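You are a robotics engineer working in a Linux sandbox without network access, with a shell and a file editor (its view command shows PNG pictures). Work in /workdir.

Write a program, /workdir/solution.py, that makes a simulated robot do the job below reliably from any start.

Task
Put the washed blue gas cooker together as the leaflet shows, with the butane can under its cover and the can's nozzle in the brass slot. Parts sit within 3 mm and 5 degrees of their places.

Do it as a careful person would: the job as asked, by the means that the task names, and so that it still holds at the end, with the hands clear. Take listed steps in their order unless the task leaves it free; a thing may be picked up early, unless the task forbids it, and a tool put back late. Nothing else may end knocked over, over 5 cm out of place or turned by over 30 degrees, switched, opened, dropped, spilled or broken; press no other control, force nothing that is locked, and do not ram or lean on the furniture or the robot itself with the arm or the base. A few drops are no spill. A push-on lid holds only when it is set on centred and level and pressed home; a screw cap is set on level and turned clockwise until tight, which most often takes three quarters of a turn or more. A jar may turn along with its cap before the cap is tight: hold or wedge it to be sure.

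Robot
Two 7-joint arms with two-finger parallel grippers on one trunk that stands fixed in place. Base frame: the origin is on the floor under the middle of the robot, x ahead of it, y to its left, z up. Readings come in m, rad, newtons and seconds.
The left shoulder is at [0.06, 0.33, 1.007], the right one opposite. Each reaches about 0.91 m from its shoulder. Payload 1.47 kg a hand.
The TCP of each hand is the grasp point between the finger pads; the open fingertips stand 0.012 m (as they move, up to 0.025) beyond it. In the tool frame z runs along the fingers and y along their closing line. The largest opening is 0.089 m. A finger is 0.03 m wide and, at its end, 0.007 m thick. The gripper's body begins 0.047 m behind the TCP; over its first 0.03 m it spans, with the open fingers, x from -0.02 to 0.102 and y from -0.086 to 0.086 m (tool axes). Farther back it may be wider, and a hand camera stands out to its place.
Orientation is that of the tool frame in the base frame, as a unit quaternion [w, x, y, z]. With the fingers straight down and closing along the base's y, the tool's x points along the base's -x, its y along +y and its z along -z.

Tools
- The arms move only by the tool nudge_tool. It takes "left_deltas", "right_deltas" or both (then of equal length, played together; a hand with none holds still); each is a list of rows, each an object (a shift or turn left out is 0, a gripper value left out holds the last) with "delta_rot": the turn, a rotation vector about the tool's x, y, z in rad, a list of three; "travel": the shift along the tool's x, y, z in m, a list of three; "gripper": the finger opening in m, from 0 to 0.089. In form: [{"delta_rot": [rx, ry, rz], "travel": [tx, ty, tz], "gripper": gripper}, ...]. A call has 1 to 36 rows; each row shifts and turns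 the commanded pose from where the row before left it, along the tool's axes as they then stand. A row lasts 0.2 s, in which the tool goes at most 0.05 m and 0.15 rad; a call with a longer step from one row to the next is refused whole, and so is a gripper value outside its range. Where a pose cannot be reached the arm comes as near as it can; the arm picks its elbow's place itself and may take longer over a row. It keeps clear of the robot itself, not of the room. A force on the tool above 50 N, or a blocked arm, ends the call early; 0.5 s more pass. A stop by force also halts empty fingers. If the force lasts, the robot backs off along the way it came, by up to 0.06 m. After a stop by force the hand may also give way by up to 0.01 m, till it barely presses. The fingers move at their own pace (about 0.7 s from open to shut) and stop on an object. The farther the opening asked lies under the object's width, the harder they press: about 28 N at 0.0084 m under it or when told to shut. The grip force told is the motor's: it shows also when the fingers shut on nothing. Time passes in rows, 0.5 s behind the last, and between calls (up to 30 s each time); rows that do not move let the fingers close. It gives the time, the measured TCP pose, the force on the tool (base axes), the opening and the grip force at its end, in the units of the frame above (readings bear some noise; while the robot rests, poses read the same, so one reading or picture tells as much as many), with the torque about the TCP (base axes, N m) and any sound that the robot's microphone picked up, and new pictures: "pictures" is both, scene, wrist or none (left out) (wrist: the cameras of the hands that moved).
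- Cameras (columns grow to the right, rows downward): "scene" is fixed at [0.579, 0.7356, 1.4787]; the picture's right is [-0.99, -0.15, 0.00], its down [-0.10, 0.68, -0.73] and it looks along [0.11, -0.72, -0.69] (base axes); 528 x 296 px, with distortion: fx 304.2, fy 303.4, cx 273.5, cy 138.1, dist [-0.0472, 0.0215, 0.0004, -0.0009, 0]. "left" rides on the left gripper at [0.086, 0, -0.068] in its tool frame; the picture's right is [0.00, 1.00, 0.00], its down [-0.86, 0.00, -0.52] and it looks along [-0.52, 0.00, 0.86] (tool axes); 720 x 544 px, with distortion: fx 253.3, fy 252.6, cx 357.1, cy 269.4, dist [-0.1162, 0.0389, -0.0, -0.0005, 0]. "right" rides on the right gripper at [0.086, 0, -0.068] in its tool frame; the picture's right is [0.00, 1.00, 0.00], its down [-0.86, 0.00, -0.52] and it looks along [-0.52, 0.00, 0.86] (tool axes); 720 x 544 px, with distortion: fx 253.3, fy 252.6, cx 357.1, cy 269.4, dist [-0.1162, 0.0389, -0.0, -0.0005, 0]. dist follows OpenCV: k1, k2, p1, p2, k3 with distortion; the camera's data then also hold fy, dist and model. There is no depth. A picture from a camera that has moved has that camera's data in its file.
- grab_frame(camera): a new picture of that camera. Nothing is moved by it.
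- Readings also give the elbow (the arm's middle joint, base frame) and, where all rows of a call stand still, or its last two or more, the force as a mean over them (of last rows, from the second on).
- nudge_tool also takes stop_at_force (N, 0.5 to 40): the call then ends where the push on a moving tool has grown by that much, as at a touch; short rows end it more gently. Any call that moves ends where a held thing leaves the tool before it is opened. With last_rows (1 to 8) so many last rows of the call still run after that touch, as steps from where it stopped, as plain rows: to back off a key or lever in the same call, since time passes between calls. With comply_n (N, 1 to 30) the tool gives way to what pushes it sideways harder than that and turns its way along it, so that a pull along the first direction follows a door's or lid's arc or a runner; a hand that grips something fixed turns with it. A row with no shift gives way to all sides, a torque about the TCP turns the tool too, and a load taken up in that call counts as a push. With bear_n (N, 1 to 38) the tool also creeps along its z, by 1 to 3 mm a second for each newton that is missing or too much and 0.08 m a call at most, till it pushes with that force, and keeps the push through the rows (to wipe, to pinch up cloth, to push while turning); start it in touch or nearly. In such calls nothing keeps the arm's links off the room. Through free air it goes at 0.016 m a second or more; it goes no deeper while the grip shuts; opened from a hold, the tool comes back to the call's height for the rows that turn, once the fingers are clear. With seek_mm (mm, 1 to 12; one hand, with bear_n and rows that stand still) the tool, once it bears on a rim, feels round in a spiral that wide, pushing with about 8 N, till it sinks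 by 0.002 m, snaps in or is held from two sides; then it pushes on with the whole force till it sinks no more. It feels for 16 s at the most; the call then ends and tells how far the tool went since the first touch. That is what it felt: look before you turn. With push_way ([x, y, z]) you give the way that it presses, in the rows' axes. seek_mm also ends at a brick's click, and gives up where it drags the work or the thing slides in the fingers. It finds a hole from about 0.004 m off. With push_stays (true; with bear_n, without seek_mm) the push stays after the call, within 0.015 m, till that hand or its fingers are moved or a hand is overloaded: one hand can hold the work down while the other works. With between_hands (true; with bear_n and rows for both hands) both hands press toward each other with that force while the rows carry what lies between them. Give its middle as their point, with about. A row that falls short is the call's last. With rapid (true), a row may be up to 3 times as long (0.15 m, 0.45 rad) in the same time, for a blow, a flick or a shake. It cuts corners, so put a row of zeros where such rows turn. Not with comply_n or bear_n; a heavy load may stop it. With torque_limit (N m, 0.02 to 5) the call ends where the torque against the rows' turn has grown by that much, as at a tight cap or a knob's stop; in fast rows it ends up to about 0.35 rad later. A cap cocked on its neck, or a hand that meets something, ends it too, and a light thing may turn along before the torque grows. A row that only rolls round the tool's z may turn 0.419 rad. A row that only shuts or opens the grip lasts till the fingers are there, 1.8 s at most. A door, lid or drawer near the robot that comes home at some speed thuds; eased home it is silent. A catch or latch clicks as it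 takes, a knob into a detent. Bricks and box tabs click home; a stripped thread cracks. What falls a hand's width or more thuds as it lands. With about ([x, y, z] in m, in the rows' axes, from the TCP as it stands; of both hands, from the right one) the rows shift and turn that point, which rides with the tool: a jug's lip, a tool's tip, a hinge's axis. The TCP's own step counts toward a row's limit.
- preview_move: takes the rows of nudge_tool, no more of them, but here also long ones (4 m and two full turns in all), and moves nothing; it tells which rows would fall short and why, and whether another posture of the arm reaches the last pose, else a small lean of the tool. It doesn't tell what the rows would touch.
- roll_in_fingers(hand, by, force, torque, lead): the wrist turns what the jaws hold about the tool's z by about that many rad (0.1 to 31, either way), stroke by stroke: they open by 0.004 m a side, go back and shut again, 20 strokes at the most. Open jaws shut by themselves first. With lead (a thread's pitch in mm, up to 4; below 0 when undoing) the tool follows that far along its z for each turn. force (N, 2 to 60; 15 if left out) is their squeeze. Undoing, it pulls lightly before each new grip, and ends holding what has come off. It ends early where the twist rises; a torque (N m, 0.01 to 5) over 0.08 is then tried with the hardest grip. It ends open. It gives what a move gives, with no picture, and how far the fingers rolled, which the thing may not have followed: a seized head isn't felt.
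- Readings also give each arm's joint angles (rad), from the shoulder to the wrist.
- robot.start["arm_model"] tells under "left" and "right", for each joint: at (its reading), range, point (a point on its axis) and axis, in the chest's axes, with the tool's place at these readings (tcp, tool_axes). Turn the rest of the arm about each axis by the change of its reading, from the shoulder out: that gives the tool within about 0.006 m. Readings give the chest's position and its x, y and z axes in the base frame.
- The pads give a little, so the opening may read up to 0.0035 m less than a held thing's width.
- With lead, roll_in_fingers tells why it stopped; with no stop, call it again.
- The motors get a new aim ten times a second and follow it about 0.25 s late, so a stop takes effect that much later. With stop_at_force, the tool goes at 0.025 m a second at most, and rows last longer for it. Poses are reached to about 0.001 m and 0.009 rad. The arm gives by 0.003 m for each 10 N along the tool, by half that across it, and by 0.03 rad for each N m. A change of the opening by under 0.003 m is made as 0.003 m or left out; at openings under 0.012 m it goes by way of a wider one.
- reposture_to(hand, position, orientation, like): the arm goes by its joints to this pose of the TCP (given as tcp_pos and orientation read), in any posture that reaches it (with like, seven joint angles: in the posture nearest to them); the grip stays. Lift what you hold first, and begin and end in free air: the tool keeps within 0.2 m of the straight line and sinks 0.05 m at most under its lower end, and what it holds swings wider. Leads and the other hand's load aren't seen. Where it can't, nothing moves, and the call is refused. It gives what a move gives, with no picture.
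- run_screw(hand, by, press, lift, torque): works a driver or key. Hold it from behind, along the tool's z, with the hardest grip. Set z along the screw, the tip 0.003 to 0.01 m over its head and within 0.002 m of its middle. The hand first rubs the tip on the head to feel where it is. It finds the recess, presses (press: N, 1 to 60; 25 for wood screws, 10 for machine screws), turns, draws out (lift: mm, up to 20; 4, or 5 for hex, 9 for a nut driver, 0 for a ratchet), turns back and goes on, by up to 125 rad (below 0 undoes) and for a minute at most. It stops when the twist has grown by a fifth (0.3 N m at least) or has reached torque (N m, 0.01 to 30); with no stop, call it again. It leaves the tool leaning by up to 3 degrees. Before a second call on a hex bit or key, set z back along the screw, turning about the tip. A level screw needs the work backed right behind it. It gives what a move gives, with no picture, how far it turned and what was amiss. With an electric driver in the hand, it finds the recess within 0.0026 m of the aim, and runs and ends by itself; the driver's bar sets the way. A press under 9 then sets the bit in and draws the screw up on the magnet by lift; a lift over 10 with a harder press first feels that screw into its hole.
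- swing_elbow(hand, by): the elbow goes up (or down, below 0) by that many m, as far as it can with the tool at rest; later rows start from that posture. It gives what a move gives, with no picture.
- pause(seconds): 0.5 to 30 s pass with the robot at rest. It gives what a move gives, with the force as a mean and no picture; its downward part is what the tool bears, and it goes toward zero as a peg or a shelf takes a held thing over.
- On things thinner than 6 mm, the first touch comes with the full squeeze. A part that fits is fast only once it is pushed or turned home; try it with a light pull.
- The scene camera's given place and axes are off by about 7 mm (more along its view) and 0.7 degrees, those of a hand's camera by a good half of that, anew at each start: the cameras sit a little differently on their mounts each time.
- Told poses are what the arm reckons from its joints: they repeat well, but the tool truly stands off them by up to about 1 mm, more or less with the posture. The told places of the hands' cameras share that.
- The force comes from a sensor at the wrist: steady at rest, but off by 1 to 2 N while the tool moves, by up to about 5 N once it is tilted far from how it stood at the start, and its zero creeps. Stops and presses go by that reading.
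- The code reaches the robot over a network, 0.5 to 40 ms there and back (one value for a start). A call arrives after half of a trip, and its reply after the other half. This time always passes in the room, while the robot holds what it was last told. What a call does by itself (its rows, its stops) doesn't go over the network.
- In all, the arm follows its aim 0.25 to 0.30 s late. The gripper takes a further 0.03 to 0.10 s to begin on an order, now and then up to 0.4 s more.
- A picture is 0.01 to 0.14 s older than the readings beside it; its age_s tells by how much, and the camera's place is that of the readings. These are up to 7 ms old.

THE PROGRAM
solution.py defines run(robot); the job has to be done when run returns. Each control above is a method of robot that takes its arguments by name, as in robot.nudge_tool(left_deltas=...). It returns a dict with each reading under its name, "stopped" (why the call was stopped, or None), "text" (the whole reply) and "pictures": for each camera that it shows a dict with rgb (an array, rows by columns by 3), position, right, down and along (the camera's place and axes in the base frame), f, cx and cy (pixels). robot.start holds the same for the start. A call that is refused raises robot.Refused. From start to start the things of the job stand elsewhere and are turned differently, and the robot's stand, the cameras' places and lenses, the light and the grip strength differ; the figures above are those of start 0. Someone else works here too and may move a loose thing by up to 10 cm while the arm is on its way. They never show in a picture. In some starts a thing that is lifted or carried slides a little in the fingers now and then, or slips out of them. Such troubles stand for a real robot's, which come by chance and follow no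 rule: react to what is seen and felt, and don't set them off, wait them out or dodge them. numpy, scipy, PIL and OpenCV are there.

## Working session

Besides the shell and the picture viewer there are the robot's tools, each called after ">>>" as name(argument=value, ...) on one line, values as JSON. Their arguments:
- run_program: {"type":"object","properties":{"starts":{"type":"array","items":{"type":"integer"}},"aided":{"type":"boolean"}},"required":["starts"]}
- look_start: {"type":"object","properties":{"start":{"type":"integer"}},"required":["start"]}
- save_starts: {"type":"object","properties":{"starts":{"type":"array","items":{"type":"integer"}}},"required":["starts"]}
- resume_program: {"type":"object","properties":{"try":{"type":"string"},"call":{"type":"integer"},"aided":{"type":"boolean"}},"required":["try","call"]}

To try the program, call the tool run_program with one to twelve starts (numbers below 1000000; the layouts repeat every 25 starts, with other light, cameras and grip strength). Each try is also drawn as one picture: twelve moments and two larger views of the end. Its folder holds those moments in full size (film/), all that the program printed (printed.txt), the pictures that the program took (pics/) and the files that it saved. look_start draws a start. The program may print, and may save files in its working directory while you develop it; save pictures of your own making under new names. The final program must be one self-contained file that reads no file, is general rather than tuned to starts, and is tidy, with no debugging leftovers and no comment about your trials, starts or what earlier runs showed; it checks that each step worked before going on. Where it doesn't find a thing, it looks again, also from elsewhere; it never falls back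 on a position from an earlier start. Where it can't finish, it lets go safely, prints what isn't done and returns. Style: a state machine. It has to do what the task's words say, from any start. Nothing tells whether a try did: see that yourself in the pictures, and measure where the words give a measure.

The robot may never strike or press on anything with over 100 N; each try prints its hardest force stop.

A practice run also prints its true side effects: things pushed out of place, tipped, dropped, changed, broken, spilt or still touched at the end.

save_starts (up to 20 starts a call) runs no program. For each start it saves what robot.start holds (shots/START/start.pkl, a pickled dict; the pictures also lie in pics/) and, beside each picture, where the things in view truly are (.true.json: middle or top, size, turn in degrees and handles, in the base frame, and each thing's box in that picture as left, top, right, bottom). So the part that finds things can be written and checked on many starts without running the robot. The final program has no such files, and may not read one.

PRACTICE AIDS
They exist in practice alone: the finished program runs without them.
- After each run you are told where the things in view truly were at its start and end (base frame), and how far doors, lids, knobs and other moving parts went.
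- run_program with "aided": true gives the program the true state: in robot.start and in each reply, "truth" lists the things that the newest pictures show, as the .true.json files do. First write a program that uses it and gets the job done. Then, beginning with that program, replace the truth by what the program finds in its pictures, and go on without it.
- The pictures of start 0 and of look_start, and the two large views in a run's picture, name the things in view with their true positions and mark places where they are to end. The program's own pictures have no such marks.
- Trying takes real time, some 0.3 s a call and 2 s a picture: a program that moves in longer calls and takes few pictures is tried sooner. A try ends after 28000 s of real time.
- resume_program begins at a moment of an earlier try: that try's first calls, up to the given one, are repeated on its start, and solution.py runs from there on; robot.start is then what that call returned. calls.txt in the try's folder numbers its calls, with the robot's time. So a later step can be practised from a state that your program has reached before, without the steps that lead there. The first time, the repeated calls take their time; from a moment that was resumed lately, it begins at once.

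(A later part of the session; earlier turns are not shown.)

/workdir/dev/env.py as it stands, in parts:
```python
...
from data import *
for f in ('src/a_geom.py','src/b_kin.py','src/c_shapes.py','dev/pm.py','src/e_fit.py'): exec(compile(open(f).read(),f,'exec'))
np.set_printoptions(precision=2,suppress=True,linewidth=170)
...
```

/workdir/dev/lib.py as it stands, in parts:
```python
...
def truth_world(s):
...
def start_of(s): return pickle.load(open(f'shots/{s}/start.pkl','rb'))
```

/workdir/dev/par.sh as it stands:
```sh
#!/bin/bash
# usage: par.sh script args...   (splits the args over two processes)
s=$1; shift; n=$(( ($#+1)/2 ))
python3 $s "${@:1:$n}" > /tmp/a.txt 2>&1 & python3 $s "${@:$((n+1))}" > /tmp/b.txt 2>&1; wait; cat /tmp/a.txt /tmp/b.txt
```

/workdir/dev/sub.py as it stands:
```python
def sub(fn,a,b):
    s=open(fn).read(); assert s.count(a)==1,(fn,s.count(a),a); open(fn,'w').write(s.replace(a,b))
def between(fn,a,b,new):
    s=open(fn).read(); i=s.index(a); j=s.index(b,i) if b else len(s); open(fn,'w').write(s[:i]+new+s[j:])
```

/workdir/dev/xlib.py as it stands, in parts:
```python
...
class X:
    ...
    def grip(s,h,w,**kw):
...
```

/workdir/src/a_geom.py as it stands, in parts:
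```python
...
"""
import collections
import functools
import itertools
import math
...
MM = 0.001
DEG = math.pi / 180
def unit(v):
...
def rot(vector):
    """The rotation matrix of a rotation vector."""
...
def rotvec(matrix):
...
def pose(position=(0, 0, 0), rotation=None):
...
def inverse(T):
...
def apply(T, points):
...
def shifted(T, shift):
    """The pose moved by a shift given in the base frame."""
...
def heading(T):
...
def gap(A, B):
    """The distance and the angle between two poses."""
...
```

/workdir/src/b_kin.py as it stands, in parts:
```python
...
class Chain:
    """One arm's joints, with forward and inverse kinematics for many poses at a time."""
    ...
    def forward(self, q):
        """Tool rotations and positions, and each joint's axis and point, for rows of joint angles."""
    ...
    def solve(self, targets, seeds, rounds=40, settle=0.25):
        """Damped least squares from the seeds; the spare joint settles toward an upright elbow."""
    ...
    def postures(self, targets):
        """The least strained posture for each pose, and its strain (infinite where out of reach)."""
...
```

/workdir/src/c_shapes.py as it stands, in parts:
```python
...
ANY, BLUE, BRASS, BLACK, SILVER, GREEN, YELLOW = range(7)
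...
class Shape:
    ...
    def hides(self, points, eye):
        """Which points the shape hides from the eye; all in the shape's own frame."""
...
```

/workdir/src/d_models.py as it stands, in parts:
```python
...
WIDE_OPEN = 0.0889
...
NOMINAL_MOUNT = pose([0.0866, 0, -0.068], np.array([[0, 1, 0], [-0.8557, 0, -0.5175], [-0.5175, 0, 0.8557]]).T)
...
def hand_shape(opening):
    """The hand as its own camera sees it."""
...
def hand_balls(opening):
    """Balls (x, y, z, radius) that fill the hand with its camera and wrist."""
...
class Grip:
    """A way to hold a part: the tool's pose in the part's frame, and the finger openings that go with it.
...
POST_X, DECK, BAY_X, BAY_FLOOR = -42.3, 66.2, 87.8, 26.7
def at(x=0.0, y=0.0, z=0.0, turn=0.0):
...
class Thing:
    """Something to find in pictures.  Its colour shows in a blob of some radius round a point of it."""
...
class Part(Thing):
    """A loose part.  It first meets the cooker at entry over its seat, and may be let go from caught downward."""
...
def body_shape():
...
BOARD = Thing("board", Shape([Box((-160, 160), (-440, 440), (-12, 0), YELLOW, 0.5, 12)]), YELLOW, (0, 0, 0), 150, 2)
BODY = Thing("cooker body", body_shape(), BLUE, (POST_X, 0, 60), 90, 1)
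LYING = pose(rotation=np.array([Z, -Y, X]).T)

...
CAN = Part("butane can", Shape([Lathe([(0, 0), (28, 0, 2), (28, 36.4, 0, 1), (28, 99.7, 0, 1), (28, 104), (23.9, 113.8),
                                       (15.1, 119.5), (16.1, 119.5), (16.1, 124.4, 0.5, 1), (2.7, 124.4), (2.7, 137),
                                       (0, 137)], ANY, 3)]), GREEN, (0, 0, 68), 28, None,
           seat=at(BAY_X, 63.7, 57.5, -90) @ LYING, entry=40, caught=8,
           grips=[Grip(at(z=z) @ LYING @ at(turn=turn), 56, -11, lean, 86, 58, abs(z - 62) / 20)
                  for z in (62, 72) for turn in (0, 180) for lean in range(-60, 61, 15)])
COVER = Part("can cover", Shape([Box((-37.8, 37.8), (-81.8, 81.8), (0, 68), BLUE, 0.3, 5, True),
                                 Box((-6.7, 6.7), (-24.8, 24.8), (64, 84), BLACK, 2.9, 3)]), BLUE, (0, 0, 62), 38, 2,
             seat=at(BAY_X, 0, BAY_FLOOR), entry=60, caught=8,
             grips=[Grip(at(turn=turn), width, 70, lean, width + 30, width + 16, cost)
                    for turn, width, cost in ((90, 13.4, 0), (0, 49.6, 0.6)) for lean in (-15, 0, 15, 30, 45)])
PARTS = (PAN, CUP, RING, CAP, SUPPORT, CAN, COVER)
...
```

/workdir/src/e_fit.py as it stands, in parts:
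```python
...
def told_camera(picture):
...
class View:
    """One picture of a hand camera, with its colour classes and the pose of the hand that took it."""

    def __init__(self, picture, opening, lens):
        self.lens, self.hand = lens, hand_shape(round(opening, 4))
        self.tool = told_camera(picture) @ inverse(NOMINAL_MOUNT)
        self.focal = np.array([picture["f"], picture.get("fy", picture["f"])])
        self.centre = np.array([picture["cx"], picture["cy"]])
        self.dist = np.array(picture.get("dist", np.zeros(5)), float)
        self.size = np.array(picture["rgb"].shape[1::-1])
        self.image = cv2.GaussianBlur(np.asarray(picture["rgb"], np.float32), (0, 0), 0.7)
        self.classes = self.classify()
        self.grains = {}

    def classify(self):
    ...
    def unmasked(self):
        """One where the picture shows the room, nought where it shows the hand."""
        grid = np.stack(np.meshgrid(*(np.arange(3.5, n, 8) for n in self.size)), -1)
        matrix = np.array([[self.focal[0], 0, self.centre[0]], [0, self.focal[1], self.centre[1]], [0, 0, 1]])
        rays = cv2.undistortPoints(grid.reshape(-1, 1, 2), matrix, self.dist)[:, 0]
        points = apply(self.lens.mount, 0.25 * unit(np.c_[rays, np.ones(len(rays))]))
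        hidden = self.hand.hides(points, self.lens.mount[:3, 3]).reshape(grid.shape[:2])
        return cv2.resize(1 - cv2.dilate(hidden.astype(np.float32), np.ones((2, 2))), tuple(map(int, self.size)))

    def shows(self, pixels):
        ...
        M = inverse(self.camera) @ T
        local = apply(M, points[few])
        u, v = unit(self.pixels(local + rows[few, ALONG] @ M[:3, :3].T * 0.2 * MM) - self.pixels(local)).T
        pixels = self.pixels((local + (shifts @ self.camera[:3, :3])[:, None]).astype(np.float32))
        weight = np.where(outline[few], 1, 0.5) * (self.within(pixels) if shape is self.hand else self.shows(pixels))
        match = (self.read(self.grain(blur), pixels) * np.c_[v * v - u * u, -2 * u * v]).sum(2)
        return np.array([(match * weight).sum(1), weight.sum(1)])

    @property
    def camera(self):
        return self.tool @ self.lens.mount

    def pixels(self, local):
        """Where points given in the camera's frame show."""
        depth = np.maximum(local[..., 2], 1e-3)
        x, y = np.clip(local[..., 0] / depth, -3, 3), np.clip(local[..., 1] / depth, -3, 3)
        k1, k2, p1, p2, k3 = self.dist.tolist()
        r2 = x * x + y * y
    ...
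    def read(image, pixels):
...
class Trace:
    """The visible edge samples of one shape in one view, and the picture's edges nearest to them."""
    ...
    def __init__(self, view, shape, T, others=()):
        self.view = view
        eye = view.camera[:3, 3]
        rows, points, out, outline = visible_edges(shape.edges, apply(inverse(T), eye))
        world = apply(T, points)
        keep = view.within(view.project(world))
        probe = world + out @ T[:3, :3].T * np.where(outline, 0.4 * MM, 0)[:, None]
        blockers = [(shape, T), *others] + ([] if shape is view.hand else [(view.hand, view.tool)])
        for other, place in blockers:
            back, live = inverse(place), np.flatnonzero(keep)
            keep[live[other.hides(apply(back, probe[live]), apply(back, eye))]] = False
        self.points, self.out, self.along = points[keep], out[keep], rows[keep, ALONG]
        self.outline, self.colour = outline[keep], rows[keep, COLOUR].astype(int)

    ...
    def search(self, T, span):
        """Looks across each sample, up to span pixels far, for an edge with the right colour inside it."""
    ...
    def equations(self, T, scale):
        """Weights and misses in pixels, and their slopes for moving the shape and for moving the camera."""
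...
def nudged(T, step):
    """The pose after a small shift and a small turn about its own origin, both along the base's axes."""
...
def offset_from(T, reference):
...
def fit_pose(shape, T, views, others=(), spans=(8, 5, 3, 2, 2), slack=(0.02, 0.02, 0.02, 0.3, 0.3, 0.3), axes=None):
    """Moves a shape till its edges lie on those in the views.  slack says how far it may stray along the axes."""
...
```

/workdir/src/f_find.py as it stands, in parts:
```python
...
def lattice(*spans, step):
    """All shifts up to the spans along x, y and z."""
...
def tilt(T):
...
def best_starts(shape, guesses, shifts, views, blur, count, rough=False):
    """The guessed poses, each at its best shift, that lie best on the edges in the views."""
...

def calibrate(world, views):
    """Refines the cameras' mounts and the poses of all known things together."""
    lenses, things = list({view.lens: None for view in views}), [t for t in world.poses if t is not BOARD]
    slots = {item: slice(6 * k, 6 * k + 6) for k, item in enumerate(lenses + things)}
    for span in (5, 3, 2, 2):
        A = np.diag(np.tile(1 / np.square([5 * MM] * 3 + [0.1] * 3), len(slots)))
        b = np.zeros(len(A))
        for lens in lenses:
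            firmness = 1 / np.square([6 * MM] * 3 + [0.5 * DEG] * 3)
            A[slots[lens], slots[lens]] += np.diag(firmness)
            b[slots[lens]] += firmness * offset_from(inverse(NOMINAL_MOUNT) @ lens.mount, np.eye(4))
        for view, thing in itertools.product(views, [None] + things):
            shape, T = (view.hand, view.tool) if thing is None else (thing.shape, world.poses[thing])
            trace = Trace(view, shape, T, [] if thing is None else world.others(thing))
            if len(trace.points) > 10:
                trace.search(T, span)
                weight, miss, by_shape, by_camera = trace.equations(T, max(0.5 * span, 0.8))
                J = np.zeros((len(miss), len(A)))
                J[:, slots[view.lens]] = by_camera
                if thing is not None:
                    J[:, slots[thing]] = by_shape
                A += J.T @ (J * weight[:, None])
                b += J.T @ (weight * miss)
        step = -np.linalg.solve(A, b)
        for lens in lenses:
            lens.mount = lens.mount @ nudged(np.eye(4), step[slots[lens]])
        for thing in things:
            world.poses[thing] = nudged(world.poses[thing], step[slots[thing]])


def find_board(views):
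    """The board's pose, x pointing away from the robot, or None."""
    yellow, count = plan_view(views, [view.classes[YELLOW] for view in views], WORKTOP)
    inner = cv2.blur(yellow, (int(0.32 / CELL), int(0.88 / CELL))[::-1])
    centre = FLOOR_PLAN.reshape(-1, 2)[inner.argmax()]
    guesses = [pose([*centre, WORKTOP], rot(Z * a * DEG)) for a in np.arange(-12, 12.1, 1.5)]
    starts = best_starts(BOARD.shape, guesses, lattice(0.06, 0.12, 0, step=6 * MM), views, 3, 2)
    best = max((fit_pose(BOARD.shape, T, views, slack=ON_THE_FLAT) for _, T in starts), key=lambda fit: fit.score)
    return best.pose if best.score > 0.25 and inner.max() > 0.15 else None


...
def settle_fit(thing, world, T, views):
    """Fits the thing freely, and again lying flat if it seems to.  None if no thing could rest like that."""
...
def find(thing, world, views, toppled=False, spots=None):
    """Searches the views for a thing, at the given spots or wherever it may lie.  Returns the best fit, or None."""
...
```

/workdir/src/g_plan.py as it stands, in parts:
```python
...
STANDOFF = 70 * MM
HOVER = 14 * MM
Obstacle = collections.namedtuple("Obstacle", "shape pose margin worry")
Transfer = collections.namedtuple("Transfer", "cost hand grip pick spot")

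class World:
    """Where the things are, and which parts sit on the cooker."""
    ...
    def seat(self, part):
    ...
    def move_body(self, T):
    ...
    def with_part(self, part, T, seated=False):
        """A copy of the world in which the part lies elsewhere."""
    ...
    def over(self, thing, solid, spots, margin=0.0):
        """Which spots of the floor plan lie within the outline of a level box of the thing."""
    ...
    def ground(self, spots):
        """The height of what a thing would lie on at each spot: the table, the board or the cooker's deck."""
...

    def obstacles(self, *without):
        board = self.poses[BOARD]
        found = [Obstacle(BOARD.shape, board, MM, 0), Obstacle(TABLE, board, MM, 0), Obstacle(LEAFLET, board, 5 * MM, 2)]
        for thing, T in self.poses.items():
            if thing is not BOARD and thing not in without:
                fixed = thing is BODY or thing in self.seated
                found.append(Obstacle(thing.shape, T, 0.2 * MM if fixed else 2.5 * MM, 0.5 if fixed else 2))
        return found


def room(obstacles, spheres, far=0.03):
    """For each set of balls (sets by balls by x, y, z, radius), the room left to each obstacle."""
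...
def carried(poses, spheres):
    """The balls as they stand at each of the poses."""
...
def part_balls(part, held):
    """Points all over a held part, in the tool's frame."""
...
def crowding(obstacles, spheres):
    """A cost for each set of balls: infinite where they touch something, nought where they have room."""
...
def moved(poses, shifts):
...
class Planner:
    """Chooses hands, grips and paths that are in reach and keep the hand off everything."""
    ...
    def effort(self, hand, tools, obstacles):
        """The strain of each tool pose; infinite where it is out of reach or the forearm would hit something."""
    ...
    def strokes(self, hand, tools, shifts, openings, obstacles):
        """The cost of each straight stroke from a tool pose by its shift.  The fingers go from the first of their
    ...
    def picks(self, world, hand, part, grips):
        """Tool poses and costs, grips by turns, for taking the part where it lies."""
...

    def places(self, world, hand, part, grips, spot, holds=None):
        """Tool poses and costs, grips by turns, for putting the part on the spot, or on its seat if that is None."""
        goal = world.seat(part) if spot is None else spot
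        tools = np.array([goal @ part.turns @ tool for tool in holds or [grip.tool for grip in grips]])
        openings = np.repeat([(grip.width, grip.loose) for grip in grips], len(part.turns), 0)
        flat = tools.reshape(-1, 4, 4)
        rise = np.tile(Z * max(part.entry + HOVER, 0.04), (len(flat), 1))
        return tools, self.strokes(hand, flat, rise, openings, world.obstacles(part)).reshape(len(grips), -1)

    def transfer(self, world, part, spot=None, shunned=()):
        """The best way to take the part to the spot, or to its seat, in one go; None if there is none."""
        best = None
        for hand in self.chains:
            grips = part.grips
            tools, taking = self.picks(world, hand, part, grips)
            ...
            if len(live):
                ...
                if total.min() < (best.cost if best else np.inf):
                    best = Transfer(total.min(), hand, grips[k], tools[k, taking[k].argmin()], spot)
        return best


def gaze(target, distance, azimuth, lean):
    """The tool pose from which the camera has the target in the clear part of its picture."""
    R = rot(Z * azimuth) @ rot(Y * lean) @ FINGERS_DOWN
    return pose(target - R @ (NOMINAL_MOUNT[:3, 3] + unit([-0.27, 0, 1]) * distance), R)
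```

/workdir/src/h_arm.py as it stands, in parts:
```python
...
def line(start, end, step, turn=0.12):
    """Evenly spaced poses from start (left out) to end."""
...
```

View /workdir/start0/pics/000_scene.png

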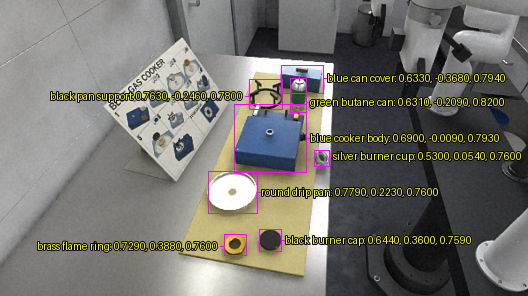

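```bash
cd /workdir && cat > /tmp/e.py <<'EOF'
exec(open('dev/sub.py').read())
sub('src/a_geom.py','import collections\n','import collections\nimport enum\n')
# body as a part with grips on its post
sub('src/d_models.py','''BODY = Thing("cooker body", body_shape(), BLUE, (POST_X, 0, 60), 90, 1)
''','''BODY = Part("cooker body", body_shape(), BLUE, (POST_X, 0, 60), 90, 1, seat=at(), entry=0, caught=0,
            grips=[Grip(at(POST_X, turn=turn), 24, DECK + 6, lean, 60, 50)
                   for turn in range(0, 360, 15) for lean in (0, 20, 40)])
FEET = np.array([(x, y, 0) for x in (-110, 110) for y in (-75, 75)]) * MM
''')
# views know the load
sub('src/e_fit.py','''    """One picture of a hand camera, with its colour classes and the pose of the hand that took it."""

    def __init__(self, picture, opening, lens):
        self.lens, self.hand = lens, hand_shape(round(opening, 4))
        self.tool = told_camera(picture) @ inverse(NOMINAL_MOUNT)
''','''    """One picture of a hand camera, with its colour classes.  Its screens are the hand and what that holds."""

    def __init__(self, picture, opening, lens):
        self.lens, self.hand = lens, hand_shape(round(opening, 4))
        self.tool = told_camera(picture) @ inverse(NOMINAL_MOUNT)
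        self.screens = {self.hand: self.tool}
''')
sub('src/e_fit.py','''        hidden = self.hand.hides(points, self.lens.mount[:3, 3]).reshape(grid.shape[:2])
        return cv2.resize(1 - cv2.dilate(hidden.astype(np.float32), np.ones((2, 2))), tuple(map(int, self.size)))
''','''        hidden = np.any([shape.hides(apply(inverse(T), points), apply(inverse(T), self.camera[:3, 3]))
                         for shape, T in self.screens.items()], 0).reshape(grid.shape[:2])
        return cv2.resize(1 - cv2.dilate(hidden.astype(np.float32), np.ones((2, 2))), tuple(map(int, self.size)))

    def add_screen(self, shape, T):
        self.screens[shape] = T
        self.__dict__.pop("unmasked", None)
''')
sub('src/e_fit.py','points = apply(self.lens.mount, 0.25 * unit','points = apply(self.camera, 0.25 * unit')
sub('src/e_fit.py','"""One where the picture shows the room, nought where it shows the hand."""','"""One where the picture shows the room, nought where it shows a screen."""')
sub('src/e_fit.py','''        blockers = [(shape, T), *others] + ([] if shape is view.hand else [(view.hand, view.tool)])
        for other, place in blockers:
''','''        for other, place in {**dict(others), **view.screens, shape: T}.items():
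''')
# calibrate: flat things share the board's level
between('src/f_find.py','def calibrate','def find_board','''def calibrate(world, views):
    """Refines the cameras' mounts and the poses of all known things together.  What lies flat stays on the board."""
    lenses, things = list({view.lens: None for view in views}), list(world.poses)
    slots = {item: slice(6 * k, 6 * k + 6) for k, item in enumerate(lenses + things)}
    rows = np.eye(6 * len(slots))
    prior = np.diag(np.tile(1 / np.square([5 * MM] * 3 + [0.1] * 3), len(slots)))
    for thing in things:
        if tilt(world.poses[thing]) < 0.05 * DEG:
            ties = rows[slots[thing]][2:5] - np.outer(X, rows[slots[BOARD]][2])
            prior += ties.T @ ties * 1e13
    for span in (5, 3, 2, 2):
        A, b = prior.copy(), np.zeros(len(prior))
        for lens in lenses:
            firmness = 1 / np.square([6 * MM] * 3 + [0.5 * DEG] * 3)
            A[slots[lens], slots[lens]] += np.diag(firmness)
            b[slots[lens]] += firmness * offset_from(inverse(NOMINAL_MOUNT) @ lens.mount, np.eye(4))
        for view, thing in itertools.product(views, [None] + [t for t in things if t is not BOARD]):
            shape, T = (view.hand, view.tool) if thing is None else (thing.shape, world.poses[thing])
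            trace = Trace(view, shape, T, [] if thing is None else world.others(thing))
            if len(trace.points) > 10:
                trace.search(T, span)
                weight, miss, by_shape, by_camera = trace.equations(T, max(0.5 * span, 0.8))
                J = by_camera @ rows[slots[view.lens]] + (0 if thing is None else by_shape @ rows[slots[thing]])
                A += J.T @ (J * weight[:, None])
                b += J.T @ (weight * miss)
        step = -np.linalg.solve(A, b)
        for lens in lenses:
            lens.mount = lens.mount @ nudged(np.eye(4), step[slots[lens]])
        for thing in things:
            world.poses[thing] = nudged(world.poses[thing], step[slots[thing]])


''')
open('src/f_find.py','a').write('''

def refind(thing, world, views):
    """The thing's fit close to where it was last seen or, unless that is convincing, wherever it fits better."""
    fits = []
    if thing in world.poses:
        T = world.poses[thing]
        near = best_starts(thing.shape, [T], lattice(10 * MM, 10 * MM, 0, step=2 * MM), views, 2, 1)[0][1]
        fits = [settle_fit(thing, world, start, views) for start in (T, near)]
    if not any(fit and fit.merit > 0.55 for fit in fits):
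        fits.append(find(thing, world.without(thing), views))
    return max((fit for fit in fits if fit and fit.sure), key=lambda fit: fit.merit, default=None)


def fit_held(part, held, world, view):
    """The fit of a part between the fingers, where it may have slid along the pads or turned about their line."""
    axes, T, others = view.tool[:3, :3], view.tool @ held, world.others(part)
    slack = (5 * MM, 0.2 * MM, 5 * MM, 1 * DEG, 5 * DEG, 1 * DEG)
    fit = fit_pose(part.shape, T, [view], others, slack=slack, axes=axes)
    if fit.merit < 0.6:
        guesses = [view.tool @ pose(rotation=rot(Y * a * DEG)) @ held for a in range(-40, 41, 4)]
        shifts = lattice(16 * MM, 0, 16 * MM, step=2 * MM) @ axes.T
        for _, start in best_starts(part.shape, guesses, shifts, [view], 2, 4):
            other = fit_pose(part.shape, start, [view], others, slack=slack, axes=axes)
            fit = other if other.merit > fit.merit + 0.03 else fit
    return fit
''')
sub('src/g_plan.py','''    @property
    def table(self):''','''    def without(self, thing):
        """A copy of the world that lacks the thing and, with the body, all that sits on it."""
        gone = (thing, *self.seated) if thing is BODY else (thing,)
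        return World({t: T for t, T in self.poses.items() if t not in gone}, [t for t in self.seated if t not in gone])

    @property
    def table(self):''')
sub('src/g_plan.py','''"cost hand grip pick spot")''','''"cost part hand grip pick spot")''')
sub('src/g_plan.py','''best = Transfer(total.min(), hand,''','''best = Transfer(total.min(), part, hand,''')
sub('src/g_plan.py','''    def obstacles(self, *without):''','''    def obstacles(self, *without, give=0.0):
        """All that the hand has to keep off.  It may brush the cooker and what sits on it by give."""''')
sub('src/g_plan.py','0.2 * MM if fixed','0.2 * MM - give if fixed')
between('src/g_plan.py','    def places','    def transfer','''    def places(self, world, hand, part, grips, spot, held=None):
        """Tool poses and costs, grips by turns, for putting the part on the spot, or on its seat if that is None.
        held is the part's pose in the tool's frame, once that has been measured."""
        goal = world.seat(part) if spot is None else spot
        tools = np.array([goal @ part.turns @ (grip.tool if held is None else inverse(held)) for grip in grips])
        openings = np.repeat([(grip.width, grip.loose) for grip in grips], len(part.turns), 0)
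        flat = tools.reshape(-1, 4, 4)
        rise = np.tile(Z * (part.entry + OVERLOOK), (len(flat), 1))
        obstacles = world.obstacles(part, give=0 if held is None else 2 * MM)
        return tools, self.strokes(hand, flat, rise, openings, obstacles).reshape(len(grips), -1)

''')
sub('src/g_plan.py','''HOVER = 14 * MM
''','''OVERLOOK, HOVER = 40 * MM, 10 * MM
CLEARANCE = 18 * MM
''')
sub('src/g_plan.py','''        return best


def gaze''','''        return best

    def relay(self, world, part):
        """A transfer to a free spot of the board from which the part can then be taken to its seat, or None."""
        for spot in free_spots(world, part)[:30]:
            first = self.transfer(world, part, spot)
            if first and self.transfer(world.with_part(part, spot), part):
                return first
        return None

    def seat_cost(self, world, part):
        """How hard it is to put the part on its seat when its turn has come."""
        for earlier in PARTS[:PARTS.index(part)]:
            world = world.with_part(earlier, world.seat(earlier), earlier not in world.seated)
        return min(self.places(world, hand, part, part.grips, None)[1].min() for hand in self.chains)

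    def drag(self, world, parts):
        """The shortest slide of the cooker over the board that brings the parts' seats within reach, or None."""
        body, board = world.poses[BODY], BOARD.shape.solids[0]
        loose = [o for o in world.obstacles(BODY, *world.seated) if o.worry]
        outline = part_balls(BODY, np.eye(4))
        for shift in sorted(lattice(0.12, 0.12, 0, step=0.015), key=np.linalg.norm)[1:]:
            way = moved([body] * 5, shift * np.linspace(0.2, 1, 5)[:, None])
            if (shift[0] > 0 or not world.over(BOARD, board, apply(way[-1], FEET)[:, :2], -5 * MM).all()
                    or room(loose, carried(way, outline)).min() < 8 * MM):
                continue
            after = World(world.poses, world.seated)
            after.move_body(way[-1])
            if all(self.seat_cost(after, part) < 4 for part in parts):
                options = []
                for hand in self.chains:
                    tools, cost = (a[:, 0] for a in self.picks(world, hand, BODY, BODY.grips))
                    cost += self.picks(after, hand, BODY, BODY.grips)[1][:, 0] + [grip.cost for grip in BODY.grips]
                    k = cost.argmin()
                    options.append(Transfer(cost[k], BODY, hand, BODY.grips[k], tools[k], way[-1]))
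                best = min(options, key=lambda option: option.cost)
                if np.isfinite(best.cost):
                    return best
        return None

    def routes(self, hand, joints, start, goal, spheres, obstacles):
        """Ways that keep the balls clear, lowest first.  Each has three legs: up, across and down."""
        chain = self.chains[hand]
        end = chain.postures([goal])[0][0]
        count = int(max(gap(start, goal)[0] / 0.025, np.abs(end - joints).max() / 0.1)) + 2
        share = np.linspace(0, 1, count)[:, None]
        turns = chain.forward(joints + (end - joints) * share)[0]
        misfit = rotvec(start[:3, :3] @ turns[0].T) * (1 - share) + rotvec(goal[:3, :3] @ turns[-1].T) * share
        turns = rot(misfit) @ turns
        at_ends = np.minimum(room(obstacles, carried(np.array([start, goal]), spheres)), CLEARANCE) - 1.5 * MM
        for height in np.arange(min(start[2, 3], goal[2, 3]), 1.2, 0.015):
            a, b = (np.r_[T[:2, 3], max(T[2, 3], height)] for T in (start, goal))
            for pull in (0, 0.03, 0.09):
                points = a + (b - a) * share
                points += unit((chain.shoulder - points) * [1, 1, 0]) * pull * (0.5 + np.sin(math.pi * share))
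                across = [pose(point, R) for point, R in zip(points, turns)]
                legs = line(start, across[0], 0.02), across, line(across[-1], goal, 0.02)
                if any((room(obstacles, carried(np.array(leg), spheres)) < need).any()
                       for leg, need in zip(legs, (at_ends[0], CLEARANCE, at_ends[1]))):
                    break
                if np.isfinite(self.effort(hand, np.array(across), obstacles)).all():
                    yield across[:1], across[1:], [goal]
                    break

    def viewpoints(self, world, hands, target, distance, count):
        """Hands and tool poses from which to look at a point from different sides."""
        tools = np.array([gaze(target, distance, azimuth * DEG, lean * DEG)
                          for azimuth in range(0, 360, 20) for lean in (0, 20, 40)])
        obstacles = [o._replace(margin=0.025) for o in world.obstacles()]
        costs = {hand: self.effort(hand, tools, obstacles) for hand in hands}
        hand = min(costs, key=lambda hand: np.sort(np.minimum(costs[hand], 20))[:8].sum())
        cost = costs[hand] + crowding(obstacles, carried(tools, hand_balls(WIDE_OPEN))) + (1 + tools[:, 2, 2]) * 3
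        eyes, chosen = (tools @ NOMINAL_MOUNT)[:, :3, 3], []
        while len(chosen) < count and np.isfinite(cost.min()):
            k = cost.argmin()
            chosen.append((hand, tools[k]))
            apart = np.linalg.norm(eyes - eyes[k], axis=1) / distance
            cost = np.where(apart < 0.2, np.inf, cost + 6 * np.maximum(0.7 - apart, 0))
        return chosen


def free_spots(world, part):
    """Upright poses on the board that leave room round the part, those nearest the robot's middle first."""
    radius = np.abs(part.shape.skin[:, :2]).max()
    spots = np.array([world.poses[BOARD] @ pose(shift, rot(Z * turn)) for turn in (0, math.pi / 2)[:1 + (part is COVER)]
                      for shift in lattice(0.155 - radius, 0.43 - radius, 0, step=0.03)])
    things = [o for o in world.obstacles(part) if o.worry]
    free = room(things, carried(spots, part_balls(part, np.eye(4)))).min(1) > 15 * MM
    free &= world.ground(spots[:, :2, 3]) < spots[:, 2, 3] + MM
    return sorted(spots[free], key=lambda T: np.linalg.norm(T[:2, 3]))


def gaze''')
EOF
python /tmp/e.py
cat > dev/p2.py <<'EOF'
exec(open('dev/lib.py').read())
for s in map(int,sys.argv[1:]):
    st=start_of(s); pl=Planner({h:Chain(st,h) for h in ('left','right')}); W=truth_world(s); t0=time.time()
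    c=[pl.seat_cost(W,p) for p in PARTS]
    print(s,round(heading(W.poses[BODY])/DEG),(W.poses[BODY][:2,3]),np.round(c,1),f'{time.time()-t0:.0f}s',flush=True)
    bad=[p for p,x in zip(PARTS,c) if x>5]
    if bad:
        t0=time.time(); d=pl.drag(W,bad); print('   drag',d and (d.hand,round(d.cost,1),d.spot[:2,3]-W.poses[BODY][:2,3]),f'{time.time()-t0:.0f}s')
        if d: W.move_body(d.spot)
    out=[]
    for p in PARTS:
        if p in W.poses:
            tr=pl.transfer(W,p)
            if tr: out.append(f"{p.name[-3:]}:{tr.hand[0]}{tr.cost:.1f}")
            else:
                t0=time.time(); r=pl.relay(W,p); out.append(f"{p.name[-3:]}:RELAY {r and (r.hand,round(r.cost,1),r.spot[:2,3])} {time.time()-t0:.0f}s")
        W=W.with_part(p,W.seat(p),True)
    print('     ',' '.join(out))
EOF
dev/par.sh dev/p2.py $(seq 0 24)
```

```text
0 -91 [ 0.699 -0.009] [0.1 0.1 0.4 0.4 0.  0.2 0. ] 3s
      pan:l0.2 cup:l0.2 ing:l0.5 cap:l0.5 ort:r0.0 can:r0.7 ver:r0.1
1 2 [0.739 0.126] [0.1 0.1 0.4 0.4 0.  inf 0. ] 2s
   drag ('left', np.float64(0.0), array([-0.06,  0.  ])) 5s
      pan:l0.2 cup:l0.7 ing:l0.4 cap:l0.5 ort:r0.0 can:RELAY None 77s ver:r2.0
2 -6 [ 0.553 -0.049] [0.1 0.1 0.4 0.4 0.  0.2 0. ] 4s
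      pan:l0.2 cup:l0.1 ing:l0.4 cap:l0.5 ort:r0.0 can:r0.5 ver:r0.0
3 -91 [ 0.602 -0.021] [0.1 0.1 0.4 0.4 0.  0.2 0. ] 4s
      pan:l0.2 cup:r0.1 ing:l0.4 cap:l0.5 ort:r0.0 can:l0.3 ver:r0.0
4 88 [0.67  0.008] [0.1 0.1 0.4 0.4 0.  0.2 0. ] 3s
      pan:l0.2 cup:l0.2 ing:l0.5 cap:l0.5 ort:r0.0 can:l0.3 ver:r0.4
5 -90 [ 0.66 -0.11] [0.1 0.1 0.4 0.4 0.  0.2 0. ] 3s
      pan:l0.2 cup:r0.2 ing:r0.4 cap:l0.5 ort:r0.0 can:r0.3 ver:r0.0
6 1 [0.675 0.039] [0.1 0.1 0.4 0.4 0.  0.9 0. ] 3s
      pan:l0.2 cup:l0.1 ing:l0.4 cap:l0.5 ort:r0.0 can:RELAY None 74s ver:r1.0
7 -90 [ 0.61 -0.01] [0.1 0.1 0.4 0.4 0.  0.2 0. ] 4s
      pan:l0.2 cup:r0.1 ing:l0.4 cap:l0.5 ort:r0.0 can:l0.3 ver:r0.0
8 -90 [ 0.66 -0.06] [0.1 0.1 0.4 0.4 0.  0.2 0. ] 3s
      pan:l0.2 cup:r0.1 ing:l0.5 cap:l0.5 ort:r0.0 can:r0.5 ver:r0.0
9 22 [ 0.626 -0.06 ] [0.1 0.1 0.4 0.4 0.  0.2 0. ] 4s
      pan:l0.2 cup:l0.1 ing:l0.5 cap:l0.5 ort:r0.0 can:RELAY None 80s ver:r0.7
10 -91 [0.656 0.004] [0.1 0.1 0.4 0.4 0.  0.2 0. ] 4s
      pan:l0.2 cup:r0.6 ing:l0.4 cap:l0.5 ort:r0.0 can:l0.5 ver:r0.0
11 -91 [ 0.654 -0.056] [0.1 0.1 0.4 0.4 0.  0.2 0. ] 4s
      pan:l0.2 cup:l0.1 ing:l0.4 cap:l0.5 ort:r0.0 can:r0.5 ver:r0.0
12 176 [ 0.613 -0.101] [0.1 0.1 0.4 0.4 0.  0.2 0. ] 3s
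      pan:l0.2 cup:r0.1 ing:l0.5 cap:l0.5 ort:r0.0 can:l0.2 ver:r0.0
13 -90 [0.561 0.092] [0.1 0.1 0.4 0.4 0.  0.2 0. ] 4s
      pan:l0.2 cup:l0.2 ing:l0.4 cap:l0.5 ort:r0.0 can:r0.3 ver:r0.0
14 -90 [ 0.66 -0.01] [0.1 0.1 0.4 0.4 0.  0.2 0. ] 3s
      pan:l0.2 cup:r0.2 ing:l0.4 cap:l1.0 ort:r0.0 can:l0.5 ver:r0.0
15 -14 [0.556 0.052] [0.1 0.1 0.4 0.4 0.  0.2 0. ] 4s
      pan:l0.2 cup:l0.1 ing:l0.4 cap:l0.5 ort:r0.0 can:r0.5 ver:r0.1
16 87 [ 0.633 -0.026] [0.1 0.1 0.4 0.4 0.  0.2 0. ] 3s
      pan:l0.2 cup:l0.2 ing:l0.5 cap:l0.5 ort:r0.0 can:l0.3 ver:r0.1
17 -180 [ 0.686 -0.047] [0.1 0.1 0.4 0.4 0.  0.2 0. ] 2s
      pan:l0.2 cup:r0.2 ing:l0.8 cap:l0.8 ort:r0.4 can:r0.3 ver:r0.0
18 -90 [ 0.652 -0.062] [0.1 0.1 0.4 0.4 0.  0.2 0. ] 3s
      pan:l0.2 cup:l0.1 ing:l0.4 cap:l0.5 ort:r0.0 can:r0.6 ver:r0.0
19 -92 [0.693 0.098] [0.1 0.1 0.4 0.4 0.  0.2 0. ] 2s
      pan:l0.2 cup:l0.1 ing:l0.4 cap:l0.5 ort:r0.1 can:l0.3 ver:r0.1
20 -90 [ 0.611 -0.011] [0.1 0.1 0.4 0.4 0.  0.2 0. ] 4s
      pan:l0.2 cup:l0.1 ing:l0.4 cap:l0.5 ort:r0.0 can:l0.3 ver:r0.0
21 -90 [ 0.559 -0.059] [0.1 0.1 0.4 0.4 0.  0.2 0. ] 4s
      pan:l0.2 cup:r0.1 ing:l0.7 cap:l0.5 ort:r0.0 can:l0.3 ver:r0.0
22 -90 [ 0.611 -0.074] [0.1 0.1 0.4 0.4 0.  0.2 0. ] 4s
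      pan:l0.2 cup:r0.1 ing:l0.4 cap:l0.5 ort:r0.0 can:l0.5 ver:r0.0
23 -90 [ 0.61 -0.11] [0.1 0.1 0.4 0.4 0.  0.2 0. ] 4s
      pan:l0.2 cup:l0.1 ing:r0.4 cap:l0.5 ort:r0.0 can:r0.6 ver:r0.0
24 -90 [ 0.66 -0.06] [0.1 0.1 0.4 0.4 0.  0.2 0. ] 3s
      pan:l0.2 cup:r0.1 ing:l0.5 cap:l0.5 ort:r0.0 can:r0.6 ver:r0.0
```

```bash
cd /workdir && cat > /tmp/e.py <<'EOF'
exec(open('dev/sub.py').read())
between('src/g_plan.py','    def transfer','    def seat_cost','''    def grasps(self, world, part, shunned=(), among=None):
        """All the hands and grips that can take the part where it lies, each at its best turn.
        Grasps like the shunned ones come at a higher cost."""
        found = []
        for hand in self.chains:
            grips = part.grips if among is None else among[hand]
            if grips:
                tools, cost = self.picks(world, hand, part, grips)
                for earlier in shunned:
                    cost += 1.5 * (np.abs(tools[..., :3, :3] - earlier[:3, :3]).max((2, 3)) < 0.5)
                found += [Transfer(row.min() + grip.cost, part, hand, grip, turns[row.argmin()], None)
                          for grip, turns, row in zip(grips, tools, cost) if np.isfinite(row.min())]
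        return found

    def transfer(self, world, grasps, spot=None):
        """The best of the grasps for taking their part to the spot, or to its seat; None if none will do."""
        found = []
        for hand in {grasp.hand for grasp in grasps}:
            mine = [grasp for grasp in grasps if grasp.hand == hand]
            costs = self.places(world, hand, mine[0].part, [grasp.grip for grasp in mine], spot)[1].min(1)
            found += [grasp._replace(cost=grasp.cost + cost, spot=spot)
                      for grasp, cost in zip(mine, costs) if np.isfinite(cost)]
        return min(found, key=lambda option: option.cost, default=None)

    def relay(self, world, part, grasps):
        """A transfer to a free spot of the board from which the part can then be taken to its seat, or None."""
        seating = {hand: [grip for grip, row in zip(part.grips, self.places(world, hand, part, part.grips, None)[1])
                          if np.isfinite(row.min())] for hand in self.chains}
        found = []
        for spot in free_spots(world, part)[:160]:
            there = world.with_part(part, spot)
            second = self.transfer(there, self.grasps(there, part, among=seating))
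            first = second and self.transfer(world, grasps, spot)
            if first:
                found.append(first._replace(cost=first.cost + second.cost))
                if len(found) > 4 or found[-1].cost < 3:
                    break
        return min(found, key=lambda option: option.cost, default=None)

''')
between('src/g_plan.py','def free_spots','def gaze','''def free_spots(world, part):
    """Poses on the board that leave room round the part, the roomy ones near the robot's middle first."""
    board, things = world.poses[BOARD], [o for o in world.obstacles(part) if o.worry]
    ways = [np.eye(4)] + [at(turn=90)] * (part is COVER) + [at(turn=a) @ LYING for a in range(0, 360, 45) if part is CAN]
    rated = []
    for way in ways:
        points = apply(way, part.shape.skin)
        low, high = points.min(0), points.max(0)
        way = shifted(way, -np.r_[(low + high)[:2] / 2, low[2]])
        shifts = lattice(*(BOARD.shape.high - (high - low) / 2 - 0.015)[:2], 0, step=0.04)
        spots = board @ moved([way] * len(shifts), shifts)
        space = room(things, carried(spots, part_balls(part, np.eye(4))), 0.06).min(1)
        middles = apply(board, shifts)
        free = (space > 15 * MM) & (world.ground(middles[:, :2]) < middles[:, 2] + MM)
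        rated += zip((np.linalg.norm(middles[:, :2], axis=1) - 3 * space + 0.02 * tilt(way))[free], spots[free])
    return [spot for _, spot in sorted(rated, key=lambda item: item[0])]


''')
sub('dev/p2.py','tr=pl.transfer(W,p)','g=pl.grasps(W,p); tr=pl.transfer(W,g)')
sub('dev/p2.py','r=pl.relay(W,p)','r=pl.relay(W,p,g)')
sub('dev/p2.py','r.spot[:2,3])}','r.spot[:3,3],r.spot[:3,2])} from {W.poses[p][:2,3]}')
EOF
python /tmp/e.py; dev/par.sh dev/p2.py 1 6 9
```

```text
1 2 [0.739 0.126] [0.1 0.1 0.4 0.4 0.  inf 0. ] 2s
   drag ('left', np.float64(0.0), array([-0.06,  0.  ])) 5s
      pan:l0.2 cup:l0.7 ing:l0.4 cap:l0.5 ort:r0.0 can:RELAY ('left', np.float64(1.1), array([ 0.59, -0.15,  0.78]), array([0.707, 0.707, 0.   ])) from [ 0.584 -0.117] 1s ver:r2.0
6 1 [0.675 0.039] [0.1 0.1 0.4 0.4 0.  0.9 0. ] 4s
      pan:l0.2 cup:l0.1 ing:l0.4 cap:l0.5 ort:r0.0 can:RELAY ('left', np.float64(2.8), array([ 0.62, -0.16,  0.78]), array([-0.707, -0.707,  0.   ])) from [ 0.579 -0.175] 2s ver:r1.0
9 22 [ 0.626 -0.06 ] [0.1 0.1 0.4 0.4 0.  0.2 0. ] 4s
      pan:l0.2 cup:l0.1 ing:l0.5 cap:l0.5 ort:r0.0 can:RELAY ('left', np.float64(0.5), array([0.54, 0.1 , 0.78]), array([0.707, 0.707, 0.   ])) from [ 0.522 -0.268] 1s ver:r0.7
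```

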